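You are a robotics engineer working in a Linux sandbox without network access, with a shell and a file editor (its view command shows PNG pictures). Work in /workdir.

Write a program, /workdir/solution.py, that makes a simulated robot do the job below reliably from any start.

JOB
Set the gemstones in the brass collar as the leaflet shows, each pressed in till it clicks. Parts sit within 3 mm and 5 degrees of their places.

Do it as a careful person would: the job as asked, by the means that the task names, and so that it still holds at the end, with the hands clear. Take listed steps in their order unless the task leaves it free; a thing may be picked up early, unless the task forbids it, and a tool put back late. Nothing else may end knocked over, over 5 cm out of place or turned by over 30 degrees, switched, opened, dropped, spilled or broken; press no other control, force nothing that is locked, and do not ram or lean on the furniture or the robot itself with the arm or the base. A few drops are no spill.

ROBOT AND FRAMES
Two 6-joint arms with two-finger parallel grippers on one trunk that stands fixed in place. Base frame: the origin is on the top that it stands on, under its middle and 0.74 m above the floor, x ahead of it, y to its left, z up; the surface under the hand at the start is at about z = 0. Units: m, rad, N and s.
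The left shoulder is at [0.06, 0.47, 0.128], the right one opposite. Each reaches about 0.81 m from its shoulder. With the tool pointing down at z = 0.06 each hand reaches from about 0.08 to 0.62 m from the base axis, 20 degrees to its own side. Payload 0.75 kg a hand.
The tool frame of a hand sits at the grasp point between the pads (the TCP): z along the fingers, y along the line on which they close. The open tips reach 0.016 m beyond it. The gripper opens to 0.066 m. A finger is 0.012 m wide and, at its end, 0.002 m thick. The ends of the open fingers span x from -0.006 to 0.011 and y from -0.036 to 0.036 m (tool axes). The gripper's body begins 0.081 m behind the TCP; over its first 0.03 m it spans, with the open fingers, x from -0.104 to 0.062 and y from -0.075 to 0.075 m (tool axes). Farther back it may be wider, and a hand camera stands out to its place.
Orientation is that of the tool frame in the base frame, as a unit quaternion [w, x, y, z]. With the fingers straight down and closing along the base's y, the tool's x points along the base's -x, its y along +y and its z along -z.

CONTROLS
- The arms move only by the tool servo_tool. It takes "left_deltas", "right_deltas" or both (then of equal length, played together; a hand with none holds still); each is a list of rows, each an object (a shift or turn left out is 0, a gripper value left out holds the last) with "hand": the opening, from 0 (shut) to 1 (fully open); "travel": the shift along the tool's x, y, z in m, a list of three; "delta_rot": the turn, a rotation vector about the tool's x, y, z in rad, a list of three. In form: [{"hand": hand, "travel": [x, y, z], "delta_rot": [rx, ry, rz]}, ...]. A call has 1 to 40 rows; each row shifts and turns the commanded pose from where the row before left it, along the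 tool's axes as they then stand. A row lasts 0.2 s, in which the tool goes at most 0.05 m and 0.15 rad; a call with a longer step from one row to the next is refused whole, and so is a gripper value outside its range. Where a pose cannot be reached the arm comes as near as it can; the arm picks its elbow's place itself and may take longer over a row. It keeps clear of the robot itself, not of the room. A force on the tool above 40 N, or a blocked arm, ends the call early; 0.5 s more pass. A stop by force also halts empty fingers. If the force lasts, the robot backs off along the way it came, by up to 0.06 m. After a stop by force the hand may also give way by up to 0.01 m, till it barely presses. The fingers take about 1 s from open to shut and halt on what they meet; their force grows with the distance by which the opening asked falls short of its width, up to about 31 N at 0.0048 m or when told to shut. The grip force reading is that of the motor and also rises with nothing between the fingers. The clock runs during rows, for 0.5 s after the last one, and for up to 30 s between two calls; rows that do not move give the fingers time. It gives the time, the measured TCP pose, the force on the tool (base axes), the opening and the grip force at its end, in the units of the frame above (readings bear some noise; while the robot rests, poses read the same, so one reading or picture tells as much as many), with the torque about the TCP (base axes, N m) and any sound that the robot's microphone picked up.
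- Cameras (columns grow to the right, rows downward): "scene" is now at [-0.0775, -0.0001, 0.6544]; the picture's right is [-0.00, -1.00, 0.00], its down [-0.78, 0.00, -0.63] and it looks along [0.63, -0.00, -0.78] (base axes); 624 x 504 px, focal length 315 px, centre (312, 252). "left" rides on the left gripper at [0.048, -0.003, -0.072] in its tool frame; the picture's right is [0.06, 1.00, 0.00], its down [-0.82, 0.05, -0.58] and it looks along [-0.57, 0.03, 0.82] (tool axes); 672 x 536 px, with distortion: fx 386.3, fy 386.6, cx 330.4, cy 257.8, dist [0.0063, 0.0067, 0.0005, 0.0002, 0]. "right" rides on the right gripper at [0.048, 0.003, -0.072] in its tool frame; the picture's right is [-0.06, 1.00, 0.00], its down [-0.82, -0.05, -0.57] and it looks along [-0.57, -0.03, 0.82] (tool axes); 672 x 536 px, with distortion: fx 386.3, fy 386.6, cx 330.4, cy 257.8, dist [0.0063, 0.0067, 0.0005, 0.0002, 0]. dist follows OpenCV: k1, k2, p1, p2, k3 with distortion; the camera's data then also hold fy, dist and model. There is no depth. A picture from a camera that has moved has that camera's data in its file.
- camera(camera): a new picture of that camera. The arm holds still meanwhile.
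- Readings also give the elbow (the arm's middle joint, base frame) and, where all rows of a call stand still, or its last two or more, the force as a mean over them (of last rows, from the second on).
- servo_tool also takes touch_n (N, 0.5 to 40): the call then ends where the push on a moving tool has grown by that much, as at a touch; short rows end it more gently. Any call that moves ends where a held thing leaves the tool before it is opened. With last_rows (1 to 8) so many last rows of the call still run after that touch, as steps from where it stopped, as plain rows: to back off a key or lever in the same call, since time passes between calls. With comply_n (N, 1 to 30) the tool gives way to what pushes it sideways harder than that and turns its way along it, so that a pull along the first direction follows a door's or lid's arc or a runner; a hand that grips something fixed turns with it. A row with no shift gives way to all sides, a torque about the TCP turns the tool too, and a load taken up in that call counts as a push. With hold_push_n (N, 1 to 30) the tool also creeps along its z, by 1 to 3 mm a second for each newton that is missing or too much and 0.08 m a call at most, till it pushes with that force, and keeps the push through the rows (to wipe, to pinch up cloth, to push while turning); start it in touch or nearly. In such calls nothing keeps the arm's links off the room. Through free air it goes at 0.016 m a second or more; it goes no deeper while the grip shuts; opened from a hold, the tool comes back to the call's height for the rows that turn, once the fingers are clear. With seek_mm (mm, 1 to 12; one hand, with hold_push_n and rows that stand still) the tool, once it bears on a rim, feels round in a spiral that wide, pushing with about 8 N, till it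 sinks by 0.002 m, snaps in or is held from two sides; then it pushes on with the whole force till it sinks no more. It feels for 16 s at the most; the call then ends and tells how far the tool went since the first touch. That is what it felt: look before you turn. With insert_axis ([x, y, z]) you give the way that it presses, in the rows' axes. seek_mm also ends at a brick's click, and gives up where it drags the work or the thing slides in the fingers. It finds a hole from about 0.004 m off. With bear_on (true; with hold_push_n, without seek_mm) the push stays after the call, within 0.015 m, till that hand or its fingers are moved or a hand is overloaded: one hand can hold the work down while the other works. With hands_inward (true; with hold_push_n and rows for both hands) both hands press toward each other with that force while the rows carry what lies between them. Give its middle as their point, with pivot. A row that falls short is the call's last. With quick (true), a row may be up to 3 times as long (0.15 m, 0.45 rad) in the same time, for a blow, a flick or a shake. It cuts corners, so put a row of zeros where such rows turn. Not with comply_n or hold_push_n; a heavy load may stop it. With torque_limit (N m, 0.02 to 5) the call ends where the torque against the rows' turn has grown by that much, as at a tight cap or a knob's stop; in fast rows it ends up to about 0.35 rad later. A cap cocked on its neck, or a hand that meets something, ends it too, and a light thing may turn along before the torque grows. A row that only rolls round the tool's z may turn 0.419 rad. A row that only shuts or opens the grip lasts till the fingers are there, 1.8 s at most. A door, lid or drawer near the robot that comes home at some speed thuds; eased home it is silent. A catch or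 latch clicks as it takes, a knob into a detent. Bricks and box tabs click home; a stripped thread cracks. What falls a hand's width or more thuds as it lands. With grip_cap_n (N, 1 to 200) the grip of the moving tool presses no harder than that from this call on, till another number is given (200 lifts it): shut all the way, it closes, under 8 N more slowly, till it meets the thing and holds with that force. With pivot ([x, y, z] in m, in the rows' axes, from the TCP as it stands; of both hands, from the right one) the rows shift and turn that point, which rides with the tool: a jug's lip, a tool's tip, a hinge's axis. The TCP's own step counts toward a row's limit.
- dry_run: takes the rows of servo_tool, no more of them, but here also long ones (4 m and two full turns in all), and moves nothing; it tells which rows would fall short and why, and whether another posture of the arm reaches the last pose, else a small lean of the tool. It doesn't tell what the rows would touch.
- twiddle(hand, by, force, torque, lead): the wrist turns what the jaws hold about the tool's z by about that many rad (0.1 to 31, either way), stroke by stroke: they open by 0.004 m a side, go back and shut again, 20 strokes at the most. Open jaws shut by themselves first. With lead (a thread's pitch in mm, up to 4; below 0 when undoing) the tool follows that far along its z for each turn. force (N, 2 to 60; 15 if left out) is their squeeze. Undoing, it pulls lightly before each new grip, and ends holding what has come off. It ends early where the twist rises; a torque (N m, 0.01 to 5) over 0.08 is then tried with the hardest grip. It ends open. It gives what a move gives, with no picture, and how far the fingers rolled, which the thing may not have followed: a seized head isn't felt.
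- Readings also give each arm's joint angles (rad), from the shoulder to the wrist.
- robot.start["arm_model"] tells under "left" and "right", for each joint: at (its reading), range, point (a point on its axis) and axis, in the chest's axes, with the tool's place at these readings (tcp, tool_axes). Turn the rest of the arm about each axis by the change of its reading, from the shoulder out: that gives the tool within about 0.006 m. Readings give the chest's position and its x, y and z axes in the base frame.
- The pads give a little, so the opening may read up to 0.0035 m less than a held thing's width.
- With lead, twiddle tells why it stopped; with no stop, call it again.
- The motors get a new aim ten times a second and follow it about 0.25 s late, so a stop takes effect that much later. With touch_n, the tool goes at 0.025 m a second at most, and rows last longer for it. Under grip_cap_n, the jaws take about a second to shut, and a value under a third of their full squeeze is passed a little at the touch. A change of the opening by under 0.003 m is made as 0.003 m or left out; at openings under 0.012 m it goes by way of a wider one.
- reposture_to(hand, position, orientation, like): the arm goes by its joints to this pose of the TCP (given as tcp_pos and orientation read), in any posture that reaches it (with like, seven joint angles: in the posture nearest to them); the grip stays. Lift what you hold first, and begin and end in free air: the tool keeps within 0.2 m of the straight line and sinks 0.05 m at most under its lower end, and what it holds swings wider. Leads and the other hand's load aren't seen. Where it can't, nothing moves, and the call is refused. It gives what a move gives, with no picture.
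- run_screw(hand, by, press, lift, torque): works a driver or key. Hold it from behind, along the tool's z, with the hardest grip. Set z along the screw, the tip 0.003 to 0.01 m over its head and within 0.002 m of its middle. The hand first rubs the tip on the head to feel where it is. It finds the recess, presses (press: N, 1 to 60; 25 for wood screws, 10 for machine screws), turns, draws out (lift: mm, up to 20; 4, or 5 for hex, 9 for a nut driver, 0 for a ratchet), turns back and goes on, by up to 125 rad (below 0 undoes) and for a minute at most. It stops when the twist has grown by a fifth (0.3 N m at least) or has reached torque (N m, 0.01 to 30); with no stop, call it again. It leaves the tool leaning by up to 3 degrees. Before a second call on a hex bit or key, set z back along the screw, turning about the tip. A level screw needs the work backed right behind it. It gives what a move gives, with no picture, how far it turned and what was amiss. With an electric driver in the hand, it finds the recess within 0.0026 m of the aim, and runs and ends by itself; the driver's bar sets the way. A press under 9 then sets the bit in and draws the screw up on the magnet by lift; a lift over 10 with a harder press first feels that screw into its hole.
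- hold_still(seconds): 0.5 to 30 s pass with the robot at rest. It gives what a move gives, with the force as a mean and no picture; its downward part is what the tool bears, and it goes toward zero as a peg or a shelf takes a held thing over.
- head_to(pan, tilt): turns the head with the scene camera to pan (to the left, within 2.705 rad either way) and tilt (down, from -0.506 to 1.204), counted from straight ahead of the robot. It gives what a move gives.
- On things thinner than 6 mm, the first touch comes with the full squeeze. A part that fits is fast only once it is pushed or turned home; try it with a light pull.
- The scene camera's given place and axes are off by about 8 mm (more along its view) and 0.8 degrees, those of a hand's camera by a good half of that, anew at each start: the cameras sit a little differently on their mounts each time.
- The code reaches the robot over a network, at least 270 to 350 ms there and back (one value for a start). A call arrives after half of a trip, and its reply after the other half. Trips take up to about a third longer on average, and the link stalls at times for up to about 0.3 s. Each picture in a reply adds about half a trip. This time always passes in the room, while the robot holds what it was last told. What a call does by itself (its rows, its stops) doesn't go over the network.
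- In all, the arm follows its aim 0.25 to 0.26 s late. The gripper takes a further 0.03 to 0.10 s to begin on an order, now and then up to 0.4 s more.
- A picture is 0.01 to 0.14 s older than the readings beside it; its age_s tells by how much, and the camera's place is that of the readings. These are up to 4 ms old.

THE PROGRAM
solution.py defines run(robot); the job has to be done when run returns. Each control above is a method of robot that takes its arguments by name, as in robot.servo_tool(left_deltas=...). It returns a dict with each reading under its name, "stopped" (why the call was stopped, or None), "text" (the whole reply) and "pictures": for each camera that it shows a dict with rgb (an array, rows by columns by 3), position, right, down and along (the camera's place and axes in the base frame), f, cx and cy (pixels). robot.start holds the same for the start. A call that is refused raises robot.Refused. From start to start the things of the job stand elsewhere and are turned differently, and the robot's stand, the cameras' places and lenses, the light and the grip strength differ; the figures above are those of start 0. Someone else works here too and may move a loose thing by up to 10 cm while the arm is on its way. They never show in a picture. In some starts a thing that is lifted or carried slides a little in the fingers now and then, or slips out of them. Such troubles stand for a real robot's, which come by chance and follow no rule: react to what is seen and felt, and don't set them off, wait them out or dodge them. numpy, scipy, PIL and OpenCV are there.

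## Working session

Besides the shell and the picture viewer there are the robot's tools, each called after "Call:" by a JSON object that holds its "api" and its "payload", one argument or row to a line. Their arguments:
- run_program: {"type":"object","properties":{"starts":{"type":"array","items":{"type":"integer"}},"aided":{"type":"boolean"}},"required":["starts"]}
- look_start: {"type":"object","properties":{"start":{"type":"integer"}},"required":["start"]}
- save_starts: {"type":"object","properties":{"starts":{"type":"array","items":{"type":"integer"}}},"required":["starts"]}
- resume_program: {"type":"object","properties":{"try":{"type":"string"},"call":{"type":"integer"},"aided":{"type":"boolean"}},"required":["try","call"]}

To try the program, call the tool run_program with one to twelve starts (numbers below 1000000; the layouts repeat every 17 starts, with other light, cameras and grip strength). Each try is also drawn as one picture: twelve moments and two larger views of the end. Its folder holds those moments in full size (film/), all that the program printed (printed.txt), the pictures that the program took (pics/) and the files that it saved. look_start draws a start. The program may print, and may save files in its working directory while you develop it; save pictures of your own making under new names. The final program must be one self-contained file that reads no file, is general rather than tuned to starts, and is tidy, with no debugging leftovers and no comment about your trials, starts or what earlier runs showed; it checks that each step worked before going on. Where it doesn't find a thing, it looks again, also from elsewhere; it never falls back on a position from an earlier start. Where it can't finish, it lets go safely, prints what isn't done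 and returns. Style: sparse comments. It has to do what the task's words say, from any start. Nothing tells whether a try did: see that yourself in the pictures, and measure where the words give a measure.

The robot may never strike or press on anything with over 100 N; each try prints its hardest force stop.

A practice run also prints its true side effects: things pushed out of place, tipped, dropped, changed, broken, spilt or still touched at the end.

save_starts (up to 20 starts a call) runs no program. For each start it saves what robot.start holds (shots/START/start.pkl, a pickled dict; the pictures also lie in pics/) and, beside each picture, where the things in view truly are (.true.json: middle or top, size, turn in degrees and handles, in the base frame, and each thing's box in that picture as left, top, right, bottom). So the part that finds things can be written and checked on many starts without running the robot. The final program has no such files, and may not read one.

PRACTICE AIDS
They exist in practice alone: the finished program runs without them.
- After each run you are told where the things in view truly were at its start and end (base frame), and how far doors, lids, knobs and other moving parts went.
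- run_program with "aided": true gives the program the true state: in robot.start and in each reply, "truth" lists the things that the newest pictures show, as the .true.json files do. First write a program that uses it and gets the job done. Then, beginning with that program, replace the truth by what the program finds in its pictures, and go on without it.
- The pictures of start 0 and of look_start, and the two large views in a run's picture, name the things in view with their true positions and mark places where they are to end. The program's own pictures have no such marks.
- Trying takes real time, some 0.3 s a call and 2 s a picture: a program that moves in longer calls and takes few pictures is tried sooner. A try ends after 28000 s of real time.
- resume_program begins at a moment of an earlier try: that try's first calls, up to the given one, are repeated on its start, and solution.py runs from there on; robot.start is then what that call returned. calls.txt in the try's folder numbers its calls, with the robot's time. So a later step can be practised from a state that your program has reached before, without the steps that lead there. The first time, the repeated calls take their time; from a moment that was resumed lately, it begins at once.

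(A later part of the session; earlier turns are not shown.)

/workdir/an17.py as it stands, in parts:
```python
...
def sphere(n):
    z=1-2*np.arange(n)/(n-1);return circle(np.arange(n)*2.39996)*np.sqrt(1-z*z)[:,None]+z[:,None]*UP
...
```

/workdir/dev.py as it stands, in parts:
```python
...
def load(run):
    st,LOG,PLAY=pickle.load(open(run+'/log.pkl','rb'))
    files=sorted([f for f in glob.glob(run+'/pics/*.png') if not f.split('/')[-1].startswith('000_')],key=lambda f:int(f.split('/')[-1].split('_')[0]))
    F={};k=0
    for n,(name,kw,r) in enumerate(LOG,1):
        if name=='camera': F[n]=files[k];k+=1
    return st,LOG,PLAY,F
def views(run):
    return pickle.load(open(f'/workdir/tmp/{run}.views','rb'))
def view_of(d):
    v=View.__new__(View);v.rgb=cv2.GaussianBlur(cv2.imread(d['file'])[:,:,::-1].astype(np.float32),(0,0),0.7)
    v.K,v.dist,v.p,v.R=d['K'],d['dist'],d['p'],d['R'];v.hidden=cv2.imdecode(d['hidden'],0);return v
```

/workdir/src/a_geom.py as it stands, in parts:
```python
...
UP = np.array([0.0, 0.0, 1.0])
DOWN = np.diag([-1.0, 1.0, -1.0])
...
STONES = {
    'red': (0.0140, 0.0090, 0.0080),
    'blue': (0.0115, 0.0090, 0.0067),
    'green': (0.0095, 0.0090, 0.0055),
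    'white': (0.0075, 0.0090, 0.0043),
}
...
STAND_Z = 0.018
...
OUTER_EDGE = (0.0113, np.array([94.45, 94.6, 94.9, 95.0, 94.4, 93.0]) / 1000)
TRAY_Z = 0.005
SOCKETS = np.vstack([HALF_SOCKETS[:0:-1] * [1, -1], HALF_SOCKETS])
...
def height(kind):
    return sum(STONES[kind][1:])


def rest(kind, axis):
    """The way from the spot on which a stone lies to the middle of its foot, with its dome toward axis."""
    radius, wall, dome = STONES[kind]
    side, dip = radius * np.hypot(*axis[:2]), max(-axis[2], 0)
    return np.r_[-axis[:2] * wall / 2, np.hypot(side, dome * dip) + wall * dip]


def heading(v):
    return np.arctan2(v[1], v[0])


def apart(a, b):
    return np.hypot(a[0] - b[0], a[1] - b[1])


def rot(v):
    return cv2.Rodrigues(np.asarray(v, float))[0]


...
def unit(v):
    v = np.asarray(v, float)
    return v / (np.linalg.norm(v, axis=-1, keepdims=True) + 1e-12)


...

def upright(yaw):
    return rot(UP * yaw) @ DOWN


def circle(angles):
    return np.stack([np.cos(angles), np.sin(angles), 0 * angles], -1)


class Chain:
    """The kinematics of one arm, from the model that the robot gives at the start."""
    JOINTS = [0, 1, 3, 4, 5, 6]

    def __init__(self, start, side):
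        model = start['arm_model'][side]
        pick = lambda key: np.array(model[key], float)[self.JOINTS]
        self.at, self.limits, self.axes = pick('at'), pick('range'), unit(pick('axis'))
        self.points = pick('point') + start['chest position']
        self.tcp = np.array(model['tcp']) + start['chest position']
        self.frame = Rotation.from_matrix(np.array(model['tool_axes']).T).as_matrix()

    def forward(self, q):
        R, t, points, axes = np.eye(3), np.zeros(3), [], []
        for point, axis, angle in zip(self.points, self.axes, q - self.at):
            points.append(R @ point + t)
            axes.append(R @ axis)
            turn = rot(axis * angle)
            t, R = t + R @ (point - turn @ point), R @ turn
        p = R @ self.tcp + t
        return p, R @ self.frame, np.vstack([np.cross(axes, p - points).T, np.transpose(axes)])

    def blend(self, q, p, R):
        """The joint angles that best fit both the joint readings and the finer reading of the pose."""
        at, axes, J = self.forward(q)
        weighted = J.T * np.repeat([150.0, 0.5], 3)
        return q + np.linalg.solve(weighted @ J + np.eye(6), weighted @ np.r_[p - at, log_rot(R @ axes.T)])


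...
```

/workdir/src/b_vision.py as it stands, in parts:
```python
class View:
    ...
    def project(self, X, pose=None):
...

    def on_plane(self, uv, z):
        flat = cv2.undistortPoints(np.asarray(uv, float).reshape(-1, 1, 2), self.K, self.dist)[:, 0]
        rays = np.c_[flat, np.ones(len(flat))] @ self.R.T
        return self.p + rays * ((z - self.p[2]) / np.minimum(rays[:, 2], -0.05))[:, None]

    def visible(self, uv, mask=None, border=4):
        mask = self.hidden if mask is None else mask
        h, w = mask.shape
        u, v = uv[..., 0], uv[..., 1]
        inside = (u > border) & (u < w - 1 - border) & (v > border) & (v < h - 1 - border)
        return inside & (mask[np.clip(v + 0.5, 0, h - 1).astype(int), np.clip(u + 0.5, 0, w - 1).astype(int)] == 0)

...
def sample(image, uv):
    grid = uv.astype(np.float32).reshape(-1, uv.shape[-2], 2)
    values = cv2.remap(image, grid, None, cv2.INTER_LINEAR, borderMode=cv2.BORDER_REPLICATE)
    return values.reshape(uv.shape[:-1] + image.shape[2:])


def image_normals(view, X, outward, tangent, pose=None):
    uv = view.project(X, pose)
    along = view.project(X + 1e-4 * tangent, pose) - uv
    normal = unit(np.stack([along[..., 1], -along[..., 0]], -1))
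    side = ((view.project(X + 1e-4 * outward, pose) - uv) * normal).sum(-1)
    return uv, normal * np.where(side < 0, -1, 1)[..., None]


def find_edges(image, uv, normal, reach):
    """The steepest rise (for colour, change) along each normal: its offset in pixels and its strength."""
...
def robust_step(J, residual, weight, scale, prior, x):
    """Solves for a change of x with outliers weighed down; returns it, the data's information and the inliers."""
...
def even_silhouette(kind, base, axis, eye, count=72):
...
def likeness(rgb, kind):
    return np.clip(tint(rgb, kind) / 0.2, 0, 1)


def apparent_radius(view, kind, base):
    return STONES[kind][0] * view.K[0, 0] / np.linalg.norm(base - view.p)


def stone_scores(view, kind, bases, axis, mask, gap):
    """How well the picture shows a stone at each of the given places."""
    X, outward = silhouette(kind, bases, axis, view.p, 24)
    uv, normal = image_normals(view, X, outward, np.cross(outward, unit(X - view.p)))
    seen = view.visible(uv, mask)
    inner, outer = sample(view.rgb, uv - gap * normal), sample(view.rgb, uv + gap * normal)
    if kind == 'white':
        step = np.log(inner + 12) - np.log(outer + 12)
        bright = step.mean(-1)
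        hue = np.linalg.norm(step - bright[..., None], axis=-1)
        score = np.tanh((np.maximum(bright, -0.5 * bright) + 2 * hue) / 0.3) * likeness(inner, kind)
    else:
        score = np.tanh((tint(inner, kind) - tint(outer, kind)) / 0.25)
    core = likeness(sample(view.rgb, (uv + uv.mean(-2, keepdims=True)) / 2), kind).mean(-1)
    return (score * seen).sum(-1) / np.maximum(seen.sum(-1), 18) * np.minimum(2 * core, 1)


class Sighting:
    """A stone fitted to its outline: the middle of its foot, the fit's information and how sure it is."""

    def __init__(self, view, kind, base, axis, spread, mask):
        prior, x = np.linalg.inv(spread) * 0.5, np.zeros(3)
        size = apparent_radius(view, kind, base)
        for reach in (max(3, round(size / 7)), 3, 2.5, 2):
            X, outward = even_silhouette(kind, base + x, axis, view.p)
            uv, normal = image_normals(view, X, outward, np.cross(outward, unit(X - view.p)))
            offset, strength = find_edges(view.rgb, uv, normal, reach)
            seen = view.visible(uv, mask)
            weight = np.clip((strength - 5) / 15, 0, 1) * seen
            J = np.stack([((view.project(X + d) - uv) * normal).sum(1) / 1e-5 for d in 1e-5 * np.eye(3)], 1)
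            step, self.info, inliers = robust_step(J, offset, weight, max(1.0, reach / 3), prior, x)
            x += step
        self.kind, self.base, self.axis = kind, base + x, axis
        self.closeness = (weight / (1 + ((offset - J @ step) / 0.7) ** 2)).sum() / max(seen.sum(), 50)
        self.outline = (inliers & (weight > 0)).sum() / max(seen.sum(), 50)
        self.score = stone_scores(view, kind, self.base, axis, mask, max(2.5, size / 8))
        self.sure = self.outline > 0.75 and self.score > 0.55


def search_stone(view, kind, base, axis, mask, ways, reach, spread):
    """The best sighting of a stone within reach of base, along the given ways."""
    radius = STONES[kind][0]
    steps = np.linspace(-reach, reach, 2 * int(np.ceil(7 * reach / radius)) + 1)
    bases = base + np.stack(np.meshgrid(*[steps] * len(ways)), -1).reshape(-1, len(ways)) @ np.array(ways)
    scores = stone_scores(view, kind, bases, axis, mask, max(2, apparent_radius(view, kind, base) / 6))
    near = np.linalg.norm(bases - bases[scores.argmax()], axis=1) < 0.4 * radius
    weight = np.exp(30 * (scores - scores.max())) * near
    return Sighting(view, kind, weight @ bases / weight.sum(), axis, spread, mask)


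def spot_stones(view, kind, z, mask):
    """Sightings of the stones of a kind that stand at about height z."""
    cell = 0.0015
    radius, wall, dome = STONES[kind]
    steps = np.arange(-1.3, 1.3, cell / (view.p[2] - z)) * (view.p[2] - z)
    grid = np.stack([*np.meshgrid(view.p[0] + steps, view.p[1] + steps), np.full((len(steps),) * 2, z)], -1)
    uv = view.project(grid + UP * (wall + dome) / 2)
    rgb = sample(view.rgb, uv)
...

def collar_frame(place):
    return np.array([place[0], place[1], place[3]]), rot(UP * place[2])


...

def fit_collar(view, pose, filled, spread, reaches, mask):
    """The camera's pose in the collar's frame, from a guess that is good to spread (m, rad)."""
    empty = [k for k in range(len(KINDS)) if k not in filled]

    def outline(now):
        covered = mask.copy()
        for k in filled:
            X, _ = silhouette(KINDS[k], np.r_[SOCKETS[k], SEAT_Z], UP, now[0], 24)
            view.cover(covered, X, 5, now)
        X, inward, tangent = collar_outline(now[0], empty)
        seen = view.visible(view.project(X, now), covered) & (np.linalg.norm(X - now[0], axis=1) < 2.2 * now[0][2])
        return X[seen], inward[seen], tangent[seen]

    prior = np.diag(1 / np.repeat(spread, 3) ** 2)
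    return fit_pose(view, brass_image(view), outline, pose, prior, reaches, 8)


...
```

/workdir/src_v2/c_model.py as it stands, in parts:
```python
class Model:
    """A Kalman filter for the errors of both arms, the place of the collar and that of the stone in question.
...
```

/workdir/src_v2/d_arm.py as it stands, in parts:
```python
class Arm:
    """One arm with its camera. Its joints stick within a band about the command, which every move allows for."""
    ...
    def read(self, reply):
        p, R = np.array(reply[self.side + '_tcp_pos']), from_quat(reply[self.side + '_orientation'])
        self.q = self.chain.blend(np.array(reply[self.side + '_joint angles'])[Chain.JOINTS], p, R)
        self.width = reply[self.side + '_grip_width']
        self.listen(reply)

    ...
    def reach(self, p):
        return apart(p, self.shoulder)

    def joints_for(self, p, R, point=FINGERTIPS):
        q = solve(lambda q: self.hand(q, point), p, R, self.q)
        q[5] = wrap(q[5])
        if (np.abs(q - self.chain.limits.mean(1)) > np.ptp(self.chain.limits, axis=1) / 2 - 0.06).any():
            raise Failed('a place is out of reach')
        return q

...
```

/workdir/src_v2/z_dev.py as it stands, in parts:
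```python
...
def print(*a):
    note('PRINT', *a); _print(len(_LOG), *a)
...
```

```bash
cd /workdir; cat > an18.py <<'E'
from dev import *
import time
LYING=[UP,-UP,*circle(np.arange(12)*np.pi/6)]
def peaks(view,kind,z,mask):
    cell = 0.0015
    radius, wall, dome = STONES[kind]
    steps = np.arange(-1.3, 1.3, cell / (view.p[2] - z)) * (view.p[2] - z)
    grid = np.stack([*np.meshgrid(view.p[0] + steps, view.p[1] + steps), np.full((len(steps),) * 2, z)], -1)
    uv = view.project(grid + UP * (wall + dome) / 2)
    rgb = sample(view.rgb, uv)
    look = np.log(rgb.min(2) + 12) if kind == 'white' else likeness(rgb, kind)
    size = radius / cell
    response = cv2.GaussianBlur(look, (0, 0), 0.55 * size) - cv2.GaussianBlur(look, (0, 0), 1.2 * size)
    pk = (response == cv2.dilate(response, np.ones((9, 9)))) & (response > 0.025) & view.visible(uv, mask)&(grid[...,0]<0.5)
    o=np.argsort(-response[pk])
    return grid[pk][o],response[pk][o]
out=[]
for run in sys.argv[1:]:
    for d in views(run):
        if d['holding'] or d['p'][2]<0.26 or d['n']<45: continue
        v=view_of(d)
        for kind in ('white','green'):
            T=[t for t in d['truth'] if t['name'].startswith(kind)]
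            if not any(t['tilt']>60 for t in T): continue
            if sum(o['kind']==kind and o['rank']==0 for o in out)>22: continue
            P,Rs=peaks(v,kind,TRAY_Z,v.hidden);hit=set()
            for rank,(b,r) in enumerate(zip(P[:70],Rs)):
                ss=[search_stone(v,kind,b+rest(kind,a),a,v.hidden,np.eye(3)[:2],0.003,np.eye(3)*0.01**2) for a in LYING]
                s=max(ss,key=lambda s:s.closeness*s.score)
                uv=v.project(s.base+s.axis*0.006)
                m=[i for i,t in enumerate(T) if np.linalg.norm(v.project(np.array(t['centre']))-uv)<14]
                hit|=set(m)
                out.append(dict(run=run,n=d['n'],kind=kind,rank=rank,resp=r,tilt=T[m[0]]['tilt'] if m else None,tz=T[m[0]]['centre'][2] if m else None,score=s.score,outline=s.outline,close=s.closeness,pos=s.base-rest(kind,s.axis),axis=s.axis,uv=uv,dist=np.linalg.norm(s.base-v.p),file=d['file'],eye=v.p,collar=d['collar']))
            for i,t in enumerate(T):
                uv=v.project(np.array(t['centre']))
                if i not in hit and t['tilt']>60 and v.visible(uv,None,15) and apart(t['centre'],v.p)<0.3: print('missed',run,d['n'],t['centre'],uv.round())
pickle.dump(out,open('tmp/cand_%s.pkl'%sys.argv[1],'wb'))
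E
python3 an18.py 019_start25 > tmp/o1 & python3 an18.py 019_start29 > tmp/o2; wait; cat tmp/o1 tmp/o2; python3 - <<'E'
import pickle,numpy as np
O=pickle.load(open('/workdir/tmp/cand_019_start25.pkl','rb'))+pickle.load(open('/workdir/tmp/cand_019_start29.pkl','rb'))
f=lambda o:print(o['run'][-2:],o['n'],o['kind'],'rank',o['rank'],'resp %.2f'%o['resp'],o['tilt'],o['tz'],'sc %.2f out %.2f cl %.2f'%(o['score'],o['outline'],o['close']),(o['pos']*1000).round(),'d %.2f'%o['dist'])
for o in O:
    if o['tilt'] and o['tilt']>60: f(o)
print()
J=[o for o in O if o['tilt'] is None];J.sort(key=lambda o:-o['score']*o['close'])
for o in J[:30]: f(o)
E
```

```text
missed 019_start25 900 [0.507, -0.166, 0.008] [133.  97.]
missed 019_start25 926 [0.507, -0.166, 0.008] [136.  96.]
missed 019_start29 870 [0.308, -0.165, 0.01] [351.  17.]
missed 019_start29 1080 [0.31, -0.065, 0.031] [378.  81.]
25 634 white rank 0 resp 0.52 90 0.013 sc 1.00 out 1.00 cl 0.85 [ 285. -277.    2.] d 0.27
25 634 white rank 49 resp 0.20 90 0.008 sc 0.79 out 0.83 cl 0.58 [ 275. -213.  -22.] d 0.32
25 651 white rank 45 resp 0.22 90 0.008 sc 0.81 out 0.83 cl 0.61 [ 277. -210.  -28.] d 0.33
25 651 white rank 53 resp 0.18 90 0.008 sc 0.70 out 0.93 cl 0.74 [ 263. -191.   -4.] d 0.31
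25 706 white rank 19 resp 0.31 90 0.008 sc 0.91 out 1.00 cl 0.76 [ 304. -228.  -41.] d 0.31
25 706 white rank 21 resp 0.30 90 0.007 sc 0.87 out 0.90 cl 0.59 [ 277. -225.  -35.] d 0.31
25 706 white rank 65 resp 0.17 90 0.008 sc 0.72 out 0.85 cl 0.67 [ 263. -192.   -4.] d 0.29
25 897 white rank 8 resp 0.33 90 0.007 sc 0.69 out 0.83 cl 0.53 [ 333. -223.    7.] d 0.31
25 897 white rank 22 resp 0.26 90 0.008 sc 0.71 out 0.90 cl 0.72 [ 278. -202.   -7.] d 0.31
25 897 white rank 45 resp 0.19 90 0.008 sc 0.71 out 0.89 cl 0.76 [ 263. -193.   -2.] d 0.30
25 900 white rank 37 resp 0.18 90 0.008 sc 0.80 out 0.90 cl 0.68 [ 259. -192.  -10.] d 0.30
25 905 white rank 7 resp 0.31 99 0.008 sc 0.12 out 0.20 cl 0.19 [ 492. -155.   10.] d 0.49
25 910 white rank 17 resp 0.31 90 0.007 sc 0.75 out 0.74 cl 0.55 [ 338. -216.  -10.] d 0.30
25 910 white rank 33 resp 0.26 90 0.008 sc 0.79 out 0.92 cl 0.76 [ 274. -203.   -3.] d 0.31
25 910 white rank 49 resp 0.18 90 0.008 sc 0.84 out 0.83 cl 0.53 [ 260. -183.  -17.] d 0.34
25 926 white rank 42 resp 0.18 90 0.008 sc 0.81 out 0.90 cl 0.65 [ 259. -193.  -12.] d 0.30
25 929 white rank 16 resp 0.30 90 0.007 sc 0.77 out 0.72 cl 0.55 [ 338. -220.   -5.] d 0.30
25 929 white rank 32 resp 0.25 90 0.008 sc 0.85 out 0.93 cl 0.67 [ 272. -191.  -23.] d 0.34
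25 929 white rank 48 resp 0.17 90 0.008 sc 0.69 out 0.88 cl 0.68 [ 262. -191.   -5.] d 0.32
25 932 white rank 6 resp 0.33 90 0.007 sc 0.81 out 0.88 cl 0.61 [ 355. -211.  -32.] d 0.35
25 932 white rank 21 resp 0.26 90 0.008 sc 0.74 out 0.93 cl 0.73 [ 278. -202.   -7.] d 0.31
25 932 white rank 42 resp 0.19 90 0.008 sc 0.71 out 0.86 cl 0.72 [ 263. -193.   -3.] d 0.30
25 938 white rank 6 resp 0.43 90 0.007 sc 0.48 out 0.54 cl 0.38 [ 337. -221.    1.] d 0.35
25 938 white rank 26 resp 0.24 90 0.008 sc 0.83 out 0.72 cl 0.58 [ 280. -190.  -20.] d 0.37
25 938 white rank 38 resp 0.18 90 0.008 sc 0.72 out 0.82 cl 0.50 [ 267. -181.  -17.] d 0.37
25 943 white rank 5 resp 0.35 99 0.008 sc 0.13 out 0.12 cl 0.06 [ 487. -155.    5.] d 0.49
25 948 white rank 1 resp 0.39 90 0.008 sc 0.77 out 0.91 cl 0.61 [ 274. -186.  -17.] d 0.37
25 948 white rank 6 resp 0.34 90 0.007 sc 0.56 out 0.74 cl 0.48 [ 347. -216.   -5.] d 0.39
25 948 white rank 23 resp 0.23 90 0.008 sc 0.77 out 0.93 cl 0.66 [ 281. -202.   -8.] d 0.36
25 958 white rank 4 resp 0.32 90 0.008 sc 0.58 out 0.54 cl 0.40 [ 292. -219.    6.] d 0.37
25 958 white rank 25 resp 0.23 90 0.008 sc 0.69 out 0.96 cl 0.77 [ 274. -191.  -12.] d 0.40
25 958 white rank 30 resp 0.22 90 0.007 sc 0.81 out 0.85 cl 0.65 [ 340. -199.  -20.] d 0.40
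25 958 white rank 31 resp 0.22 90 0.008 sc 0.78 out 0.61 cl 0.41 [ 265. -172.   -4.] d 0.41
25 958 white rank 33 resp 0.21 90 0.008 sc 0.50 out 0.62 cl 0.36 [ 276. -171.   -7.] d 0.41
29 561 green rank 0 resp 0.50 168 0.028 sc 1.00 out 0.97 cl 0.82 [325.  81.  12.] d 0.29
29 585 green rank 0 resp 0.51 180 0.028 sc 1.00 out 0.99 cl 0.86 [325.  81.   7.] d 0.29
29 602 green rank 0 resp 0.49 116 0.03 sc 0.86 out 0.93 cl 0.63 [322.  93.  22.] d 0.25
29 608 green rank 0 resp 0.42 116 0.03 sc 0.94 out 0.89 cl 0.67 [322.  67. -25.] d 0.33
29 656 green rank 0 resp 0.50 116 0.03 sc 0.78 out 0.81 cl 0.51 [323. -58.  15.] d 0.28
29 709 green rank 2 resp 0.45 113 0.031 sc 0.99 out 1.00 cl 0.73 [321. -75.  13.] d 0.39
29 752 green rank 0 resp 0.50 113 0.03 sc 0.85 out 0.83 cl 0.52 [318. -54.  -5.] d 0.30
29 760 green rank 2 resp 0.45 113 0.03 sc 0.97 out 0.93 cl 0.67 [317. -73.  16.] d 0.38
29 777 green rank 2 resp 0.48 113 0.031 sc 0.99 out 0.97 cl 0.74 [318. -69.  18.] d 0.33
29 844 green rank 0 resp 0.50 113 0.031 sc 0.70 out 0.65 cl 0.52 [318. -58.  15.] d 0.27
29 870 green rank 0 resp 0.51 114 0.03 sc 0.93 out 0.92 cl 0.61 [320. -53.   9.] d 0.28
29 904 green rank 0 resp 0.51 113 0.032 sc 0.95 out 0.72 cl 0.51 [338.   9.  12.] d 0.29
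29 934 green rank 0 resp 0.52 113 0.032 sc 0.94 out 0.93 cl 0.61 [343.  36. -22.] d 0.36
29 934 green rank 1 resp 0.50 90 0.031 sc 0.85 out 0.90 cl 0.71 [322. -59.  17.] d 0.28
29 987 green rank 0 resp 0.51 163 0.029 sc 0.94 out 0.97 cl 0.72 [281.   8.  16.] d 0.32
29 987 green rank 2 resp 0.49 90 0.031 sc 0.72 out 0.85 cl 0.62 [321. -57.  12.] d 0.28
29 1161 green rank 3 resp 0.46 90 0.031 sc 1.00 out 0.97 cl 0.77 [ 312. -101.  -10.] d 0.43
29 1167 green rank 3 resp 0.46 90 0.031 sc 1.00 out 0.89 cl 0.68 [322. -80.   5.] d 0.39
29 1175 green rank 2 resp 0.48 90 0.031 sc 0.72 out 0.92 cl 0.68 [325. -50.   2.] d 0.31
29 1178 green rank 1 resp 0.49 90 0.031 sc 0.77 out 0.97 cl 0.72 [316. -55.  10.] d 0.31

25 910 white rank 1 resp 0.44 None None sc 0.88 out 0.85 cl 0.74 [ 335. -175.   10.] d 0.31
25 929 white rank 1 resp 0.44 None None sc 0.89 out 0.85 cl 0.72 [ 335. -177.   12.] d 0.31
25 634 white rank 1 resp 0.45 None None sc 0.88 out 0.88 cl 0.72 [ 336. -175.   12.] d 0.29
25 651 white rank 1 resp 0.44 None None sc 0.89 out 0.83 cl 0.69 [ 335. -175.   11.] d 0.30
29 870 green rank 2 resp 0.49 None None sc 0.96 out 0.89 cl 0.64 [ 316. -162.  -29.] d 0.29
25 634 white rank 2 resp 0.44 None None sc 0.88 out 0.83 cl 0.70 [ 324. -175.   11.] d 0.29
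25 706 white rank 0 resp 0.46 None None sc 0.91 out 0.85 cl 0.66 [ 322. -174.   13.] d 0.28
25 929 white rank 4 resp 0.43 None None sc 0.88 out 0.86 cl 0.68 [ 323. -176.   11.] d 0.31
25 958 white rank 1 resp 0.45 None None sc 0.93 out 0.85 cl 0.64 [ 337. -158.  -10.] d 0.42
25 617 white rank 1 resp 0.43 None None sc 0.91 out 0.82 cl 0.65 [ 321. -173.   13.] d 0.27
25 651 white rank 3 resp 0.44 None None sc 0.87 out 0.83 cl 0.66 [ 323. -176.   13.] d 0.29
25 938 white rank 1 resp 0.47 None None sc 0.86 out 0.79 cl 0.67 [ 321. -176.    7.] d 0.36
25 938 white rank 4 resp 0.44 None None sc 0.89 out 0.76 cl 0.64 [ 329. -171.    1.] d 0.37
25 706 white rank 1 resp 0.45 None None sc 0.91 out 0.86 cl 0.62 [ 334. -171.    6.] d 0.29
25 900 white rank 6 resp 0.32 None None sc 0.85 out 0.83 cl 0.66 [ 338. -169.   11.] d 0.26
25 929 white rank 15 resp 0.34 None None sc 0.90 out 0.90 cl 0.62 [330. -79. -21.] d 0.39
25 926 white rank 16 resp 0.28 None None sc 0.85 out 0.86 cl 0.65 [ 325. -167.   -5.] d 0.28
25 910 white rank 3 resp 0.43 None None sc 0.86 out 0.89 cl 0.63 [ 323. -176.   10.] d 0.31
25 910 white rank 15 resp 0.32 None None sc 0.92 out 0.92 cl 0.58 [330. -85. -14.] d 0.39
25 910 white rank 0 resp 0.46 None None sc 0.94 out 0.88 cl 0.57 [ 327. -106.  -10.] d 0.37
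25 958 white rank 0 resp 0.46 None None sc 0.89 out 0.86 cl 0.59 [ 324. -160.   -8.] d 0.42
25 926 white rank 8 resp 0.32 None None sc 0.85 out 0.83 cl 0.62 [ 338. -170.   14.] d 0.26
25 617 white rank 0 resp 0.43 None None sc 0.90 out 0.85 cl 0.58 [ 334. -169.    1.] d 0.29
25 891 white rank 35 resp 0.25 None None sc 0.84 out 0.83 cl 0.60 [ 322. -168.    2.] d 0.27
29 1080 green rank 2 resp 0.50 None None sc 0.88 out 0.83 cl 0.56 [316. -55. -11.] d 0.28
29 844 green rank 2 resp 0.43 None None sc 0.65 out 0.80 cl 0.75 [ 316. -165.   -3.] d 0.27
25 900 white rank 14 resp 0.29 None None sc 0.86 out 0.81 cl 0.56 [ 327. -169.    9.] d 0.27
25 948 white rank 13 resp 0.27 None None sc 0.72 out 0.78 cl 0.67 [ 322. -173.    4.] d 0.38
25 923 white rank 44 resp 0.24 None None sc 0.79 out 0.88 cl 0.61 [ 336. -167.  -13.] d 0.29
25 923 white rank 39 resp 0.25 None None sc 0.83 out 0.78 cl 0.58 [ 322. -168.    3.] d 0.27
```

```bash
cd /workdir; python3 - <<'E'
from dev import *
st,LOG,PLAY,F=load('runs/019_start29')
class FR:
    start=st
arm=Arm(FR,'left',Model())
for p in ([0.33,0.0,0.03],[0.36,-0.03,0.03],[0.3,0.06,0.03]):
    p=np.array(p);nat=heading(p-arm.shoulder);print('reach',arm.reach(p))
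    for off,lean in ((0,0),(0,0.87),(2.85,-0.73),(2.6,-0.73),(-2.6,-0.73),(2.2,-0.73),(1.57,-0.73),(0,-0.4)):
        try:
            arm.q=np.array([0.9,0.6,1.2,0,1.8,0.]);arm.q=arm.joints_for(p+UP*0.03,upright(nat+off))
            print(off,lean,arm.joints_for(p,upright(nat+off)@rot([0,-lean,0])).round(2))
        except Failed as e: print(off,lean,e)
E
python3 - <<'E'
import glob,json,numpy as np
for f in sorted(glob.glob('/workdir/shots/*/pics/*scene*.true.json'))[:17]:
    t=json.load(open(f));t=t['things'] if isinstance(t,dict) else t
    print(f.split('/')[3],[(x['name'][:8],x.get('centre') or x.get('top'),x['yaw']) for x in t if 'gem' not in x['name']])
E
```

```text
reach 0.5419465010496884
0 0 [ 1.05  0.77  1.    0.    1.38 -0.  ]
0 0.87 [ 1.05  0.39  1.97  0.   -0.09 -0.  ]
2.85 -0.73 [0.95 0.41 1.85 0.96 0.32 1.9 ]
2.6 -0.73 [0.87 0.46 1.76 1.   0.55 1.64]
-2.6 -0.73 [ 1.23  0.46  1.77 -1.    0.55 -1.64]
2.2 -0.73 [0.8  0.59 1.53 0.89 0.93 1.42]
1.57 -0.73 [0.79 0.91 0.93 0.7  1.54 1.2 ]
0 -0.4 a place is out of reach
reach 0.5830094424621268
0 0 [ 1.03  1.02  0.52  0.    1.61 -0.  ]
0 0.87 [ 1.03  0.49  1.79  0.02 -0.   -0.02]
2.85 -0.73 [0.94 0.52 1.66 0.78 0.37 2.11]
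2.6 -0.73 [0.87 0.57 1.57 0.88 0.59 1.79]
-2.6 -0.73 [ 1.19  0.57  1.57 -0.88  0.59 -1.79]
2.2 -0.73 [0.8  0.71 1.3  0.83 0.99 1.54]
1.57 -0.73 a place is out of reach
0 -0.4 a place is out of reach
reach 0.47499264204827424
0 0 [ 1.04  0.52  1.44  0.    1.18 -0.  ]
0 0.87 [ 1.04  0.23  2.24  0.   -0.2  -0.  ]
2.85 -0.73 [0.92 0.25 2.13 1.3  0.28 1.54]
2.6 -0.73 [0.83 0.3  2.05 1.17 0.52 1.41]
-2.6 -0.73 [ 1.25  0.3   2.05 -1.17  0.52 -1.41]
2.2 -0.73 [0.75 0.42 1.84 0.97 0.87 1.26]
1.57 -0.73 [0.74 0.67 1.39 0.7  1.4  1.03]
0 -0.4 [ 1.04  0.87  0.88  0.    1.8  -0.  ]
0 [('brass co', [0.313, -0.04, 0.024], -90.0), ('large st', [0.241, 0.261, 0.006], -76.0), ('leaflet', [0.535, 0.206, 0.133], -90.0)]
1 [('brass co', [0.313, -0.04, 0.024], -90.0), ('large st', [0.282, 0.233, 0.006], -74.0), ('small st', [0.297, -0.327, 0.006], -76.0), ('leaflet', [0.611, -0.265, 0.133], 90.0), ('leaflet', [0.63, 0.206, 0.133], -81.0)]
10 [('brass co', [0.313, 0.01, 0.024], -90.0), ('large st', [0.28, 0.284, 0.006], -65.0), ('leaflet', [0.592, 0.262, 0.133], -79.0), ('leaflet', [0.611, -0.215, 0.133], 90.0), ('small st', [0.187, -0.258, 0.006], -68.0)]
11 [('brass co', [0.313, 0.01, 0.024], -90.0), ('large st', [0.276, 0.306, 0.006], -110.0), ('leaflet', [0.613, 0.234, 0.133], -86.0), ('small st', [0.252, -0.238, 0.006], -96.0), ('leaflet', [0.611, -0.215, 0.133], 90.0)]
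12 [('brass co', [0.313, 0.01, 0.024], -90.0), ('large st', [0.3, 0.251, 0.006], -99.0), ('small st', [0.219, -0.264, 0.006], -72.0)]
13 [('brass co', [0.263, 0.01, 0.024], -90.0), ('leaflet', [0.549, 0.249, 0.133], -83.0), ('small st', [0.221, -0.246, 0.006], -51.0)]
14 [('brass co', [0.263, 0.01, 0.024], -90.0), ('leaflet', [0.56, 0.299, 0.133], -89.0), ('large st', [0.264, 0.316, 0.006], -128.0), ('leaflet', [0.561, -0.215, 0.133], 90.0), ('small st', [0.238, -0.286, 0.006], -91.0)]
15 [('brass co', [0.313, -0.04, 0.024], -90.0), ('large st', [0.273, 0.259, 0.006], -122.0), ('small st', [0.241, -0.279, 0.006], -93.0)]
16 [('brass co', [0.263, 0.01, 0.024], -90.0), ('large st', [0.252, 0.308, 0.006], -92.0), ('leaflet', [0.551, 0.244, 0.133], -107.0)]
2 [('brass co', [0.313, 0.01, 0.024], -90.0), ('large st', [0.234, 0.284, 0.006], -57.0), ('small st', [0.279, -0.261, 0.006], -79.0)]
3 [('brass co', [0.213, 0.01, 0.024], -90.0), ('leaflet', [0.538, 0.246, 0.133], -102.0), ('large st', [0.237, 0.31, 0.006], -104.0)]
4 [('brass co', [0.313, -0.04, 0.024], -90.0), ('large st', [0.287, 0.266, 0.006], -105.0), ('small st', [0.281, -0.316, 0.006], -74.0)]
5 [('brass co', [0.263, 0.01, 0.024], -90.0), ('leaflet', [0.523, 0.27, 0.133], -100.0), ('large st', [0.252, 0.294, 0.006], -87.0)]
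6 [('leaflet', [0.515, 0.238, 0.133], -105.0), ('brass co', [0.213, -0.04, 0.024], -90.0), ('leaflet', [0.511, -0.265, 0.133], 90.0)]
7 [('brass co', [0.263, 0.01, 0.024], -90.0), ('leaflet', [0.529, 0.246, 0.133], -97.0), ('large st', [0.218, 0.263, 0.006], -78.0), ('leaflet', [0.561, -0.215, 0.133], 90.0), ('small st', [0.119, -0.233, 0.006], -71.0)]
8 [('brass co', [0.313, -0.04, 0.024], -90.0), ('small st', [0.329, -0.34, 0.006], -96.0), ('large st', [0.267, 0.246, 0.006], -95.0)]
9 [('brass co', [0.213, -0.04, 0.024], -90.0), ('large st', [0.205, 0.249, 0.006], -74.0), ('leaflet', [0.534, 0.21, 0.133], -74.0)]
```

```bash
cd /workdir; python3 - <<'E'
def sub(path, *pairs):
    s=open(path).read()
    for a,b in pairs:
        assert s.count(a)==1,(path,a,s.count(a))
        s=s.replace(a,b)
    open(path,'w').write(s)

sub('src/a_geom.py',
("""def upright(yaw):
    return rot(UP * yaw) @ DOWN
""","""def hand_axes(yaw, lean=0.0):
    \"\"\"The hand pointing down with its camera facing toward yaw, then leant back toward the camera's side.\"\"\"
    return rot(UP * yaw) @ DOWN @ rot([0, -lean, 0])
"""),
("""class Chain:""","""def sphere(count):
    rise = np.linspace(1, -1, count)[:, None]
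    return circle(np.arange(count) * 2.4) * np.sqrt(1 - rise ** 2) + rise * UP


class Chain:"""))

s=open('src/b_vision.py').read()
a=s.index('class Sighting:');b=s.index('def collar_frame')
s=s[:a]+'''class Sighting:
    """A stone fitted to its outline: the middle of its foot, the fit's information and how good it is."""

    def __init__(self, view, kind, base, axis, spread):
        prior, x = np.eye(3) * 0.5 / spread ** 2, np.zeros(3)
        size = apparent_radius(view, kind, base)
        for reach in (max(3, round(size / 7)), 3, 2.5, 2):
            X, outward = even_silhouette(kind, base + x, axis, view.p)
            uv, normal = image_normals(view, X, outward, np.cross(outward, unit(X - view.p)))
            offset, strength = find_edges(view.rgb, uv, normal, reach)
            seen = view.visible(uv)
            weight = np.clip((strength - 5) / 15, 0, 1) * seen
            J = np.stack([((view.project(X + d) - uv) * normal).sum(1) / 1e-5 for d in 1e-5 * np.eye(3)], 1)
            step, self.info, inliers = robust_step(J, offset, weight, max(1.0, reach / 3), prior, x)
            x += step
        self.base, self.axis = base + x, axis
        self.middle = self.base + axis * height(kind) * 0.42
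        self.outline = (inliers & (weight > 0)).sum() / max(seen.sum(), 50)
        self.closeness = (weight / (1 + ((offset - J @ step) / 0.7) ** 2)).sum() / max(seen.sum(), 50)
        self.score = stone_scores(view, kind, self.base, axis, max(2.5, size / 8))
        self.sure = self.outline > 0.75 and self.score > 0.55


def search_stone(view, kind, base, axis, reach, spread, ways=np.eye(3)[:2]):
    """The best sighting of a stone within reach of base, along the given ways."""
    radius = STONES[kind][0]
    steps = np.linspace(-reach, reach, 2 * int(np.ceil(7 * reach / radius)) + 1)
    bases = base + np.stack(np.meshgrid(steps, steps), -1).reshape(-1, 2) @ ways
    scores = stone_scores(view, kind, bases, axis, max(2, apparent_radius(view, kind, base) / 6))
    near = np.linalg.norm(bases - bases[scores.argmax()], axis=1) < 0.4 * radius
    weight = np.exp(30 * (scores - scores.max())) * near
    return Sighting(view, kind, weight @ bases / weight.sum(), axis, spread)


def search_tumbled(view, kind, place, reach):
    """The best sighting of a stone that may stand upright, stand on its dome or lie on its side."""
    found = [search_stone(view, kind, place + rest(kind, axis), axis, reach, 0.003)
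             for axis in (UP, -UP, *circle(np.arange(10) * np.pi / 5))]
    return max(found, key=lambda stone: stone.score * stone.closeness)


def fit_axis(kind, sightings):
    """The direction of a stone's dome that best fits its outline in several views."""
    def closeness(axis):
        return sum(Sighting(view, kind, stone.middle - axis * height(kind) * 0.42, axis, 0.002).closeness
                   for view, stone in sightings)

    best = max(sphere(120), key=closeness)
    for step in (0.16, 0.08):
        best = max([best, *unit(best + step * sphere(10))], key=closeness)
    return best


def blobs(view, kind, z):
    """Places at height z where the picture has a spot of a stone's size and colour, the clearest first."""
    cell = 0.0015
    steps = np.arange(-1.3, 1.3, cell / (view.p[2] - z)) * (view.p[2] - z)
    grid = np.stack([*np.meshgrid(view.p[0] + steps, view.p[1] + steps), np.full((len(steps),) * 2, z)], -1)
    uv = view.project(grid)
    rgb = sample(view.rgb, uv)
    look = np.log(rgb.min(2) + 12) if kind == 'white' else likeness(rgb, kind)
    size = 0.7 * STONES[kind][0] / cell
    (yy, xy), (_, xx) = map(np.gradient, np.gradient(cv2.GaussianBlur(look, (0, 0), size)))
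    response = -(xx + yy + np.hypot(xx - yy, 2 * xy)) / 2 * size ** 2
    peaks = (response == cv2.dilate(response, np.ones((9, 9)))) & (response > 0.02) & view.visible(uv)
    return grid[peaks][np.argsort(-response[peaks])[:30]]


'''+s[b:]
s=s.replace("def stone_scores(view, kind, bases, axis, mask, gap):","def stone_scores(view, kind, bases, axis, gap):").replace("""    seen = view.visible(uv, mask)
    inner""","""    seen = view.visible(uv)
    inner""")
s=s.replace("def fit_collar(view, pose, filled, spread, reaches, mask):","def fit_collar(view, pose, filled, spread, reaches):").replace("covered = mask.copy()","covered = view.hidden.copy()")
s=s.replace('''    def on_plane(self, uv, z):
        flat = cv2.undistortPoints(np.asarray(uv, float).reshape(-1, 1, 2), self.K, self.dist)[:, 0]
        rays = np.c_[flat, np.ones(len(flat))] @ self.R.T
        return self.p + rays * ((z - self.p[2]) / np.minimum(rays[:, 2], -0.05))[:, None]
''','''    def at_height(self, X, z):
        """Where the line of sight through X passes height z."""
        return self.p + (X - self.p) * (z - self.p[2]) / (X[2] - self.p[2])
''')
open('src/b_vision.py','w').write(s)
E
grep -n on_plane src/*
cat > an19.py <<'E'
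from dev import *
import time
class J: pass
out=[]
def levels(p,col):
    origin,R=collar_frame(col);x,y,_=R.T@(p-origin)
    if np.hypot(x-OUTER_EDGE[0],y)<0.0945: return 0.021
    return STAND_Z if abs(x)<0.11 and abs(y)<0.115 else TRAY_Z
for run in sys.argv[1:]:
    cnt=0
    for d in views(run):
        if d['holding'] or d['p'][2]<0.26 or d['n']<30: continue
        v=view_of(d);origin,R=collar_frame(d['collar'])
        for kind in STONES:
            T=[t for t in d['truth'] if t['name'].startswith(kind)]
            if kind in('red','blue') and d['n']>300: continue
            if not any(t['tilt']>60 for t in T) and d['n']>60: continue
            if sum(o['kind']==kind and o['rank']==0 for o in out)>22: continue
            hit=set();h=height(kind)/2;t0=time.time()
            for rank,b in enumerate(blobs(v,kind,TRAY_Z+h)):
                z=levels(b,d['collar']);b=v.at_height(b,z+h)-UP*h
                if b[0]>0.47 or any(apart(b,origin+R@[0.02,y,0])<0.02 for y in(-.135,.135)) or any(apart(b,origin+R@np.r_[SOCKETS[k],0])<0.012 for k in d['filled']): continue
                s=search_tumbled(v,kind,b,0.003)
                uv=v.project(s.middle)
                m=[i for i,t in enumerate(T) if np.linalg.norm(v.project(np.array(t['centre']))-uv)<14]
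                hit|=set(m)
                out.append(dict(run=run,n=d['n'],kind=kind,rank=rank,tilt=T[m[0]]['tilt'] if m else None,tz=T[m[0]]['centre'][2] if m else None,score=s.score,outline=s.outline,close=s.closeness,pos=s.middle,rel=R.T@(s.middle-origin),axis=s.axis,uv=uv,dist=np.linalg.norm(s.base-v.p),file=d['file']))
            for i,t in enumerate(T):
                uv=v.project(np.array(t['centre']))
                if i not in hit and (t['tilt']>60 or t['centre'][2]<0.02) and v.visible(uv,None,15) and apart(t['centre'],v.p)<0.3: print('missed',run,d['n'],t['centre'],t['tilt'],uv.round())
pickle.dump(out,open('tmp/cand_%s.pkl'%sys.argv[1],'wb'))
E
python3 an19.py 019_start25 > tmp/o1 & python3 an19.py 019_start29 > tmp/o2; wait; cat tmp/o1 tmp/o2; cat > an20.py <<'E'
import pickle,numpy as np
O=pickle.load(open('/workdir/tmp/cand_019_start25.pkl','rb'))+pickle.load(open('/workdir/tmp/cand_019_start29.pkl','rb'))
f=lambda o:print(o['run'][-2:],o['n'],o['kind'],'rank',o['rank'],o['tilt'],'sc %.2f out %.2f cl %.2f'%(o['score'],o['outline'],o['close']),(o['rel']*1000).round(),'d %.2f'%o['dist'])
for o in O:
    if o['tilt'] and o['tilt']>60 and o['dist']<0.36 and (o['kind']=='white' or o['score']*o['close']<0.5): f(o)
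print()
J=[o for o in O if o['tilt'] is None];J.sort(key=lambda o:-o['score']*o['close'])
for o in J[:22]: f(o)
E
python3 an20.py
```

```text
missed 019_start25 634 [0.286, -0.221, 0.008] 90 [404. 140.]
missed 019_start25 651 [0.27, -0.193, 0.008] 90 [397. 187.]
missed 019_start25 651 [0.286, -0.221, 0.008] 90 [376. 152.]
missed 019_start25 706 [0.27, -0.193, 0.008] 90 [373. 139.]
missed 019_start25 900 [0.507, -0.166, 0.008] 99 [133.  97.]
missed 019_start25 910 [0.27, -0.193, 0.008] 90 [403. 219.]
missed 019_start25 926 [0.507, -0.166, 0.008] 99 [136.  96.]
missed 019_start25 929 [0.27, -0.193, 0.008] 90 [405. 217.]
missed 019_start25 974 [0.507, -0.166, 0.008] 99 [135.  96.]
missed 019_start25 977 [0.27, -0.193, 0.008] 90 [406. 218.]
missed 019_start25 1022 [0.507, -0.166, 0.008] 99 [137.  97.]
missed 019_start25 1025 [0.27, -0.193, 0.008] 90 [405. 218.]
missed 019_start25 1070 [0.507, -0.166, 0.008] 99 [136.  98.]
missed 019_start25 1073 [0.27, -0.193, 0.008] 90 [404. 217.]
missed 019_start25 1118 [0.507, -0.166, 0.008] 99 [138.  99.]
missed 019_start25 1121 [0.27, -0.193, 0.008] 90 [406. 216.]
25 634 white rank 0 90 sc 0.90 out 0.89 cl 0.62 [ -25. -236.   12.] d 0.27
25 706 white rank 22 90 sc 0.80 out 0.75 cl 0.51 [  -6. -193.    8.] d 0.28
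25 706 white rank 29 90 sc 0.81 out 0.79 cl 0.53 [ -32. -191.   14.] d 0.27
25 897 white rank 14 90 sc 0.71 out 0.90 cl 0.61 [ -35. -164.   11.] d 0.30
25 897 white rank 15 90 sc 0.69 out 0.79 cl 0.53 [  25. -180.   12.] d 0.31
25 897 white rank 24 90 sc 0.72 out 0.81 cl 0.57 [ -46. -153.   10.] d 0.30
25 900 white rank 20 90 sc 0.67 out 0.81 cl 0.51 [ -45. -151.   11.] d 0.29
25 910 white rank 12 90 sc 0.78 out 0.93 cl 0.76 [ -34. -163.    9.] d 0.31
25 910 white rank 20 90 sc 0.75 out 0.75 cl 0.50 [  28. -178.    8.] d 0.30
25 926 white rank 19 90 sc 0.68 out 0.83 cl 0.48 [ -46. -150.    8.] d 0.29
25 929 white rank 12 90 sc 0.76 out 0.92 cl 0.72 [ -34. -162.    8.] d 0.31
25 929 white rank 16 90 sc 0.76 out 0.74 cl 0.54 [  28. -179.    9.] d 0.30
25 932 white rank 15 90 sc 0.70 out 0.88 cl 0.59 [ -35. -164.   10.] d 0.30
25 932 white rank 17 90 sc 0.69 out 0.83 cl 0.58 [  25. -180.   11.] d 0.31
25 932 white rank 24 90 sc 0.61 out 0.68 cl 0.46 [ -49. -155.   14.] d 0.29
25 938 white rank 8 90 sc 0.48 out 0.52 cl 0.37 [  26. -181.   11.] d 0.35
25 938 white rank 22 90 sc 0.77 out 0.76 cl 0.58 [ -34. -165.   11.] d 0.34
25 938 white rank 29 90 sc 0.66 out 0.57 cl 0.37 [ -43. -143.   15.] d 0.34
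25 948 white rank 9 90 sc 0.65 out 0.75 cl 0.49 [ -48. -151.   10.] d 0.34
25 948 white rank 12 90 sc 0.74 out 0.82 cl 0.41 [ -33. -163.    7.] d 0.35
25 974 white rank 20 90 sc 0.62 out 0.89 cl 0.62 [ -43. -152.   15.] d 0.28
25 977 white rank 12 90 sc 0.73 out 0.83 cl 0.61 [ -32. -165.   13.] d 0.30
25 977 white rank 18 90 sc 0.75 out 0.69 cl 0.52 [  28. -179.   10.] d 0.30
25 980 white rank 14 90 sc 0.72 out 0.88 cl 0.58 [ -35. -164.    9.] d 0.30
25 980 white rank 16 90 sc 0.65 out 0.79 cl 0.53 [  24. -180.   12.] d 0.31
25 980 white rank 23 90 sc 0.73 out 0.78 cl 0.53 [ -46. -153.   10.] d 0.30
25 986 white rank 8 90 sc 0.48 out 0.52 cl 0.42 [  28. -182.   14.] d 0.34
25 986 white rank 18 90 sc 0.79 out 0.86 cl 0.63 [ -34. -165.   11.] d 0.34
25 986 white rank 28 90 sc 0.70 out 0.47 cl 0.31 [ -45. -142.   15.] d 0.35
25 996 white rank 9 90 sc 0.67 out 0.62 cl 0.44 [ -48. -154.   12.] d 0.34
25 996 white rank 13 90 sc 0.71 out 0.83 cl 0.63 [ -36. -164.   10.] d 0.34
25 1022 white rank 19 90 sc 0.67 out 0.84 cl 0.48 [ -45. -151.   10.] d 0.29
25 1025 white rank 12 90 sc 0.73 out 0.88 cl 0.72 [ -34. -164.   11.] d 0.30
25 1025 white rank 21 90 sc 0.76 out 0.62 cl 0.49 [  28. -179.    9.] d 0.30
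25 1028 white rank 15 90 sc 0.74 out 0.85 cl 0.60 [ -35. -164.   10.] d 0.30
25 1028 white rank 16 90 sc 0.66 out 0.83 cl 0.56 [  22. -182.   14.] d 0.30
25 1028 white rank 27 90 sc 0.72 out 0.74 cl 0.49 [ -47. -153.   10.] d 0.30
25 1034 white rank 7 90 sc 0.56 out 0.52 cl 0.45 [  28. -181.   13.] d 0.34
25 1034 white rank 20 90 sc 0.80 out 0.85 cl 0.63 [ -34. -164.   10.] d 0.34
25 1034 white rank 28 90 sc 0.67 out 0.57 cl 0.42 [ -44. -143.   15.] d 0.34
25 1044 white rank 9 90 sc 0.65 out 0.82 cl 0.49 [ -50. -156.   13.] d 0.34
25 1044 white rank 12 90 sc 0.70 out 0.90 cl 0.60 [ -37. -166.   13.] d 0.34
25 1070 white rank 19 90 sc 0.63 out 0.73 cl 0.55 [ -46. -151.    8.] d 0.29
25 1073 white rank 12 90 sc 0.77 out 0.89 cl 0.73 [ -34. -163.    9.] d 0.31
25 1073 white rank 14 90 sc 0.52 out 0.54 cl 0.35 [ -23. -172.   14.] d 0.29
25 1073 white rank 19 90 sc 0.76 out 0.62 cl 0.50 [  27. -179.    9.] d 0.30
25 1076 white rank 16 90 sc 0.72 out 0.85 cl 0.59 [ -36. -164.   12.] d 0.30
25 1076 white rank 17 90 sc 0.66 out 0.76 cl 0.52 [  25. -180.   12.] d 0.31
25 1076 white rank 26 90 sc 0.74 out 0.83 cl 0.57 [ -47. -153.   10.] d 0.30
25 1082 white rank 7 90 sc 0.50 out 0.50 cl 0.43 [  28. -181.   13.] d 0.34
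25 1082 white rank 21 90 sc 0.70 out 0.86 cl 0.73 [ -35. -165.   11.] d 0.34
25 1082 white rank 27 90 sc 0.67 out 0.46 cl 0.35 [ -45. -141.   14.] d 0.35
25 1092 white rank 3 90 sc 0.57 out 0.58 cl 0.28 [ -33. -173.   14.] d 0.33
25 1092 white rank 8 90 sc 0.66 out 0.69 cl 0.38 [ -49. -154.   11.] d 0.34
25 1092 white rank 12 90 sc 0.73 out 0.64 cl 0.43 [ -35. -165.   10.] d 0.35
25 1118 white rank 19 90 sc 0.69 out 0.78 cl 0.48 [ -46. -151.    8.] d 0.30
25 1121 white rank 12 90 sc 0.76 out 0.88 cl 0.71 [ -34. -163.   10.] d 0.30
25 1121 white rank 21 90 sc 0.75 out 0.74 cl 0.52 [  27. -178.    7.] d 0.30
25 1124 white rank 15 90 sc 0.68 out 0.79 cl 0.55 [  24. -181.   13.] d 0.31
25 1124 white rank 16 90 sc 0.70 out 0.97 cl 0.64 [ -36. -164.   11.] d 0.30
25 1124 white rank 26 90 sc 0.56 out 0.58 cl 0.37 [ -49. -151.   11.] d 0.30
25 1130 white rank 7 90 sc 0.56 out 0.50 cl 0.43 [  28. -181.   13.] d 0.34
25 1130 white rank 23 90 sc 0.78 out 0.85 cl 0.55 [ -35. -164.   10.] d 0.34
25 1130 white rank 28 90 sc 0.66 out 0.56 cl 0.39 [ -44. -143.   16.] d 0.34
25 1140 white rank 11 90 sc 0.53 out 0.58 cl 0.45 [ -43. -150.   14.] d 0.34
25 1140 white rank 13 90 sc 0.71 out 0.69 cl 0.46 [ -34. -164.    8.] d 0.35
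29 656 green rank 0 116 sc 0.76 out 0.74 cl 0.58 [  4. -74.  30.] d 0.28
29 752 green rank 0 113 sc 0.59 out 0.92 cl 0.64 [ -0. -78.  32.] d 0.27
29 844 green rank 0 113 sc 0.71 out 0.68 cl 0.49 [  0. -74.  32.] d 0.27
29 904 green rank 0 113 sc 0.83 out 0.64 cl 0.43 [18. -9. 31.] d 0.28
29 934 green rank 0 113 sc 0.91 out 0.58 cl 0.46 [18. -7. 29.] d 0.31
29 934 green rank 1 90 sc 0.81 out 0.92 cl 0.58 [  2. -74.  29.] d 0.28
29 987 green rank 1 90 sc 0.69 out 0.72 cl 0.53 [  3. -73.  31.] d 0.27
29 1080 green rank 1 90 sc 0.68 out 0.90 cl 0.64 [ -1. -76.  35.] d 0.25
29 1175 green rank 0 90 sc 0.73 out 0.88 cl 0.57 [ -1. -75.  31.] d 0.28

29 57 white rank 7 None sc 1.00 out 0.85 cl 0.61 [45. 70. 32.] d 0.27
25 58 white rank 13 None sc 0.99 out 0.76 cl 0.51 [-2. 79. 39.] d 0.24
25 58 white rank 7 None sc 0.79 out 0.85 cl 0.62 [46. 70. 34.] d 0.26
25 1121 white rank 3 None sc 0.85 out 0.78 cl 0.54 [ 17. -90.  28.] d 0.33
25 900 white rank 27 None sc 0.81 out 0.74 cl 0.56 [29. 62. 32.] d 0.34
25 1025 white rank 13 None sc 0.91 out 0.71 cl 0.49 [ 66. -63.  32.] d 0.35
25 1034 white rank 19 None sc 0.82 out 0.65 cl 0.54 [ -32. -108.   27.] d 0.36
25 1022 white rank 22 None sc 0.96 out 0.71 cl 0.46 [32. 62. 34.] d 0.34
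29 57 white rank 12 None sc 0.99 out 0.67 cl 0.44 [-3. 78. 38.] d 0.24
25 980 white rank 6 None sc 0.89 out 0.78 cl 0.49 [-45. -27.  28.] d 0.35
25 1124 white rank 4 None sc 0.87 out 0.69 cl 0.50 [-46. -27.  28.] d 0.35
25 617 white rank 10 None sc 0.83 out 0.81 cl 0.53 [-15. -86.  30.] d 0.28
25 1067 white rank 18 None sc 0.87 out 0.75 cl 0.50 [-36.  66.  28.] d 0.33
25 891 white rank 21 None sc 0.84 out 0.78 cl 0.51 [-36.  67.  28.] d 0.33
25 1067 white rank 26 None sc 0.87 out 0.75 cl 0.49 [22. 60. 33.] d 0.33
25 932 white rank 5 None sc 0.87 out 0.78 cl 0.49 [-45. -28.  28.] d 0.35
25 706 white rank 10 None sc 0.87 out 0.76 cl 0.49 [-14. -87.  28.] d 0.29
25 1076 white rank 6 None sc 0.88 out 0.71 cl 0.49 [-45. -28.  28.] d 0.35
25 1070 white rank 24 None sc 0.95 out 0.72 cl 0.45 [32. 62. 34.] d 0.34
25 974 white rank 23 None sc 0.95 out 0.72 cl 0.45 [32. 63. 33.] d 0.34
25 1082 white rank 19 None sc 0.84 out 0.69 cl 0.51 [ -32. -107.   26.] d 0.36
25 926 white rank 15 None sc 0.90 out 0.68 cl 0.47 [31. 75. 26.] d 0.36
```

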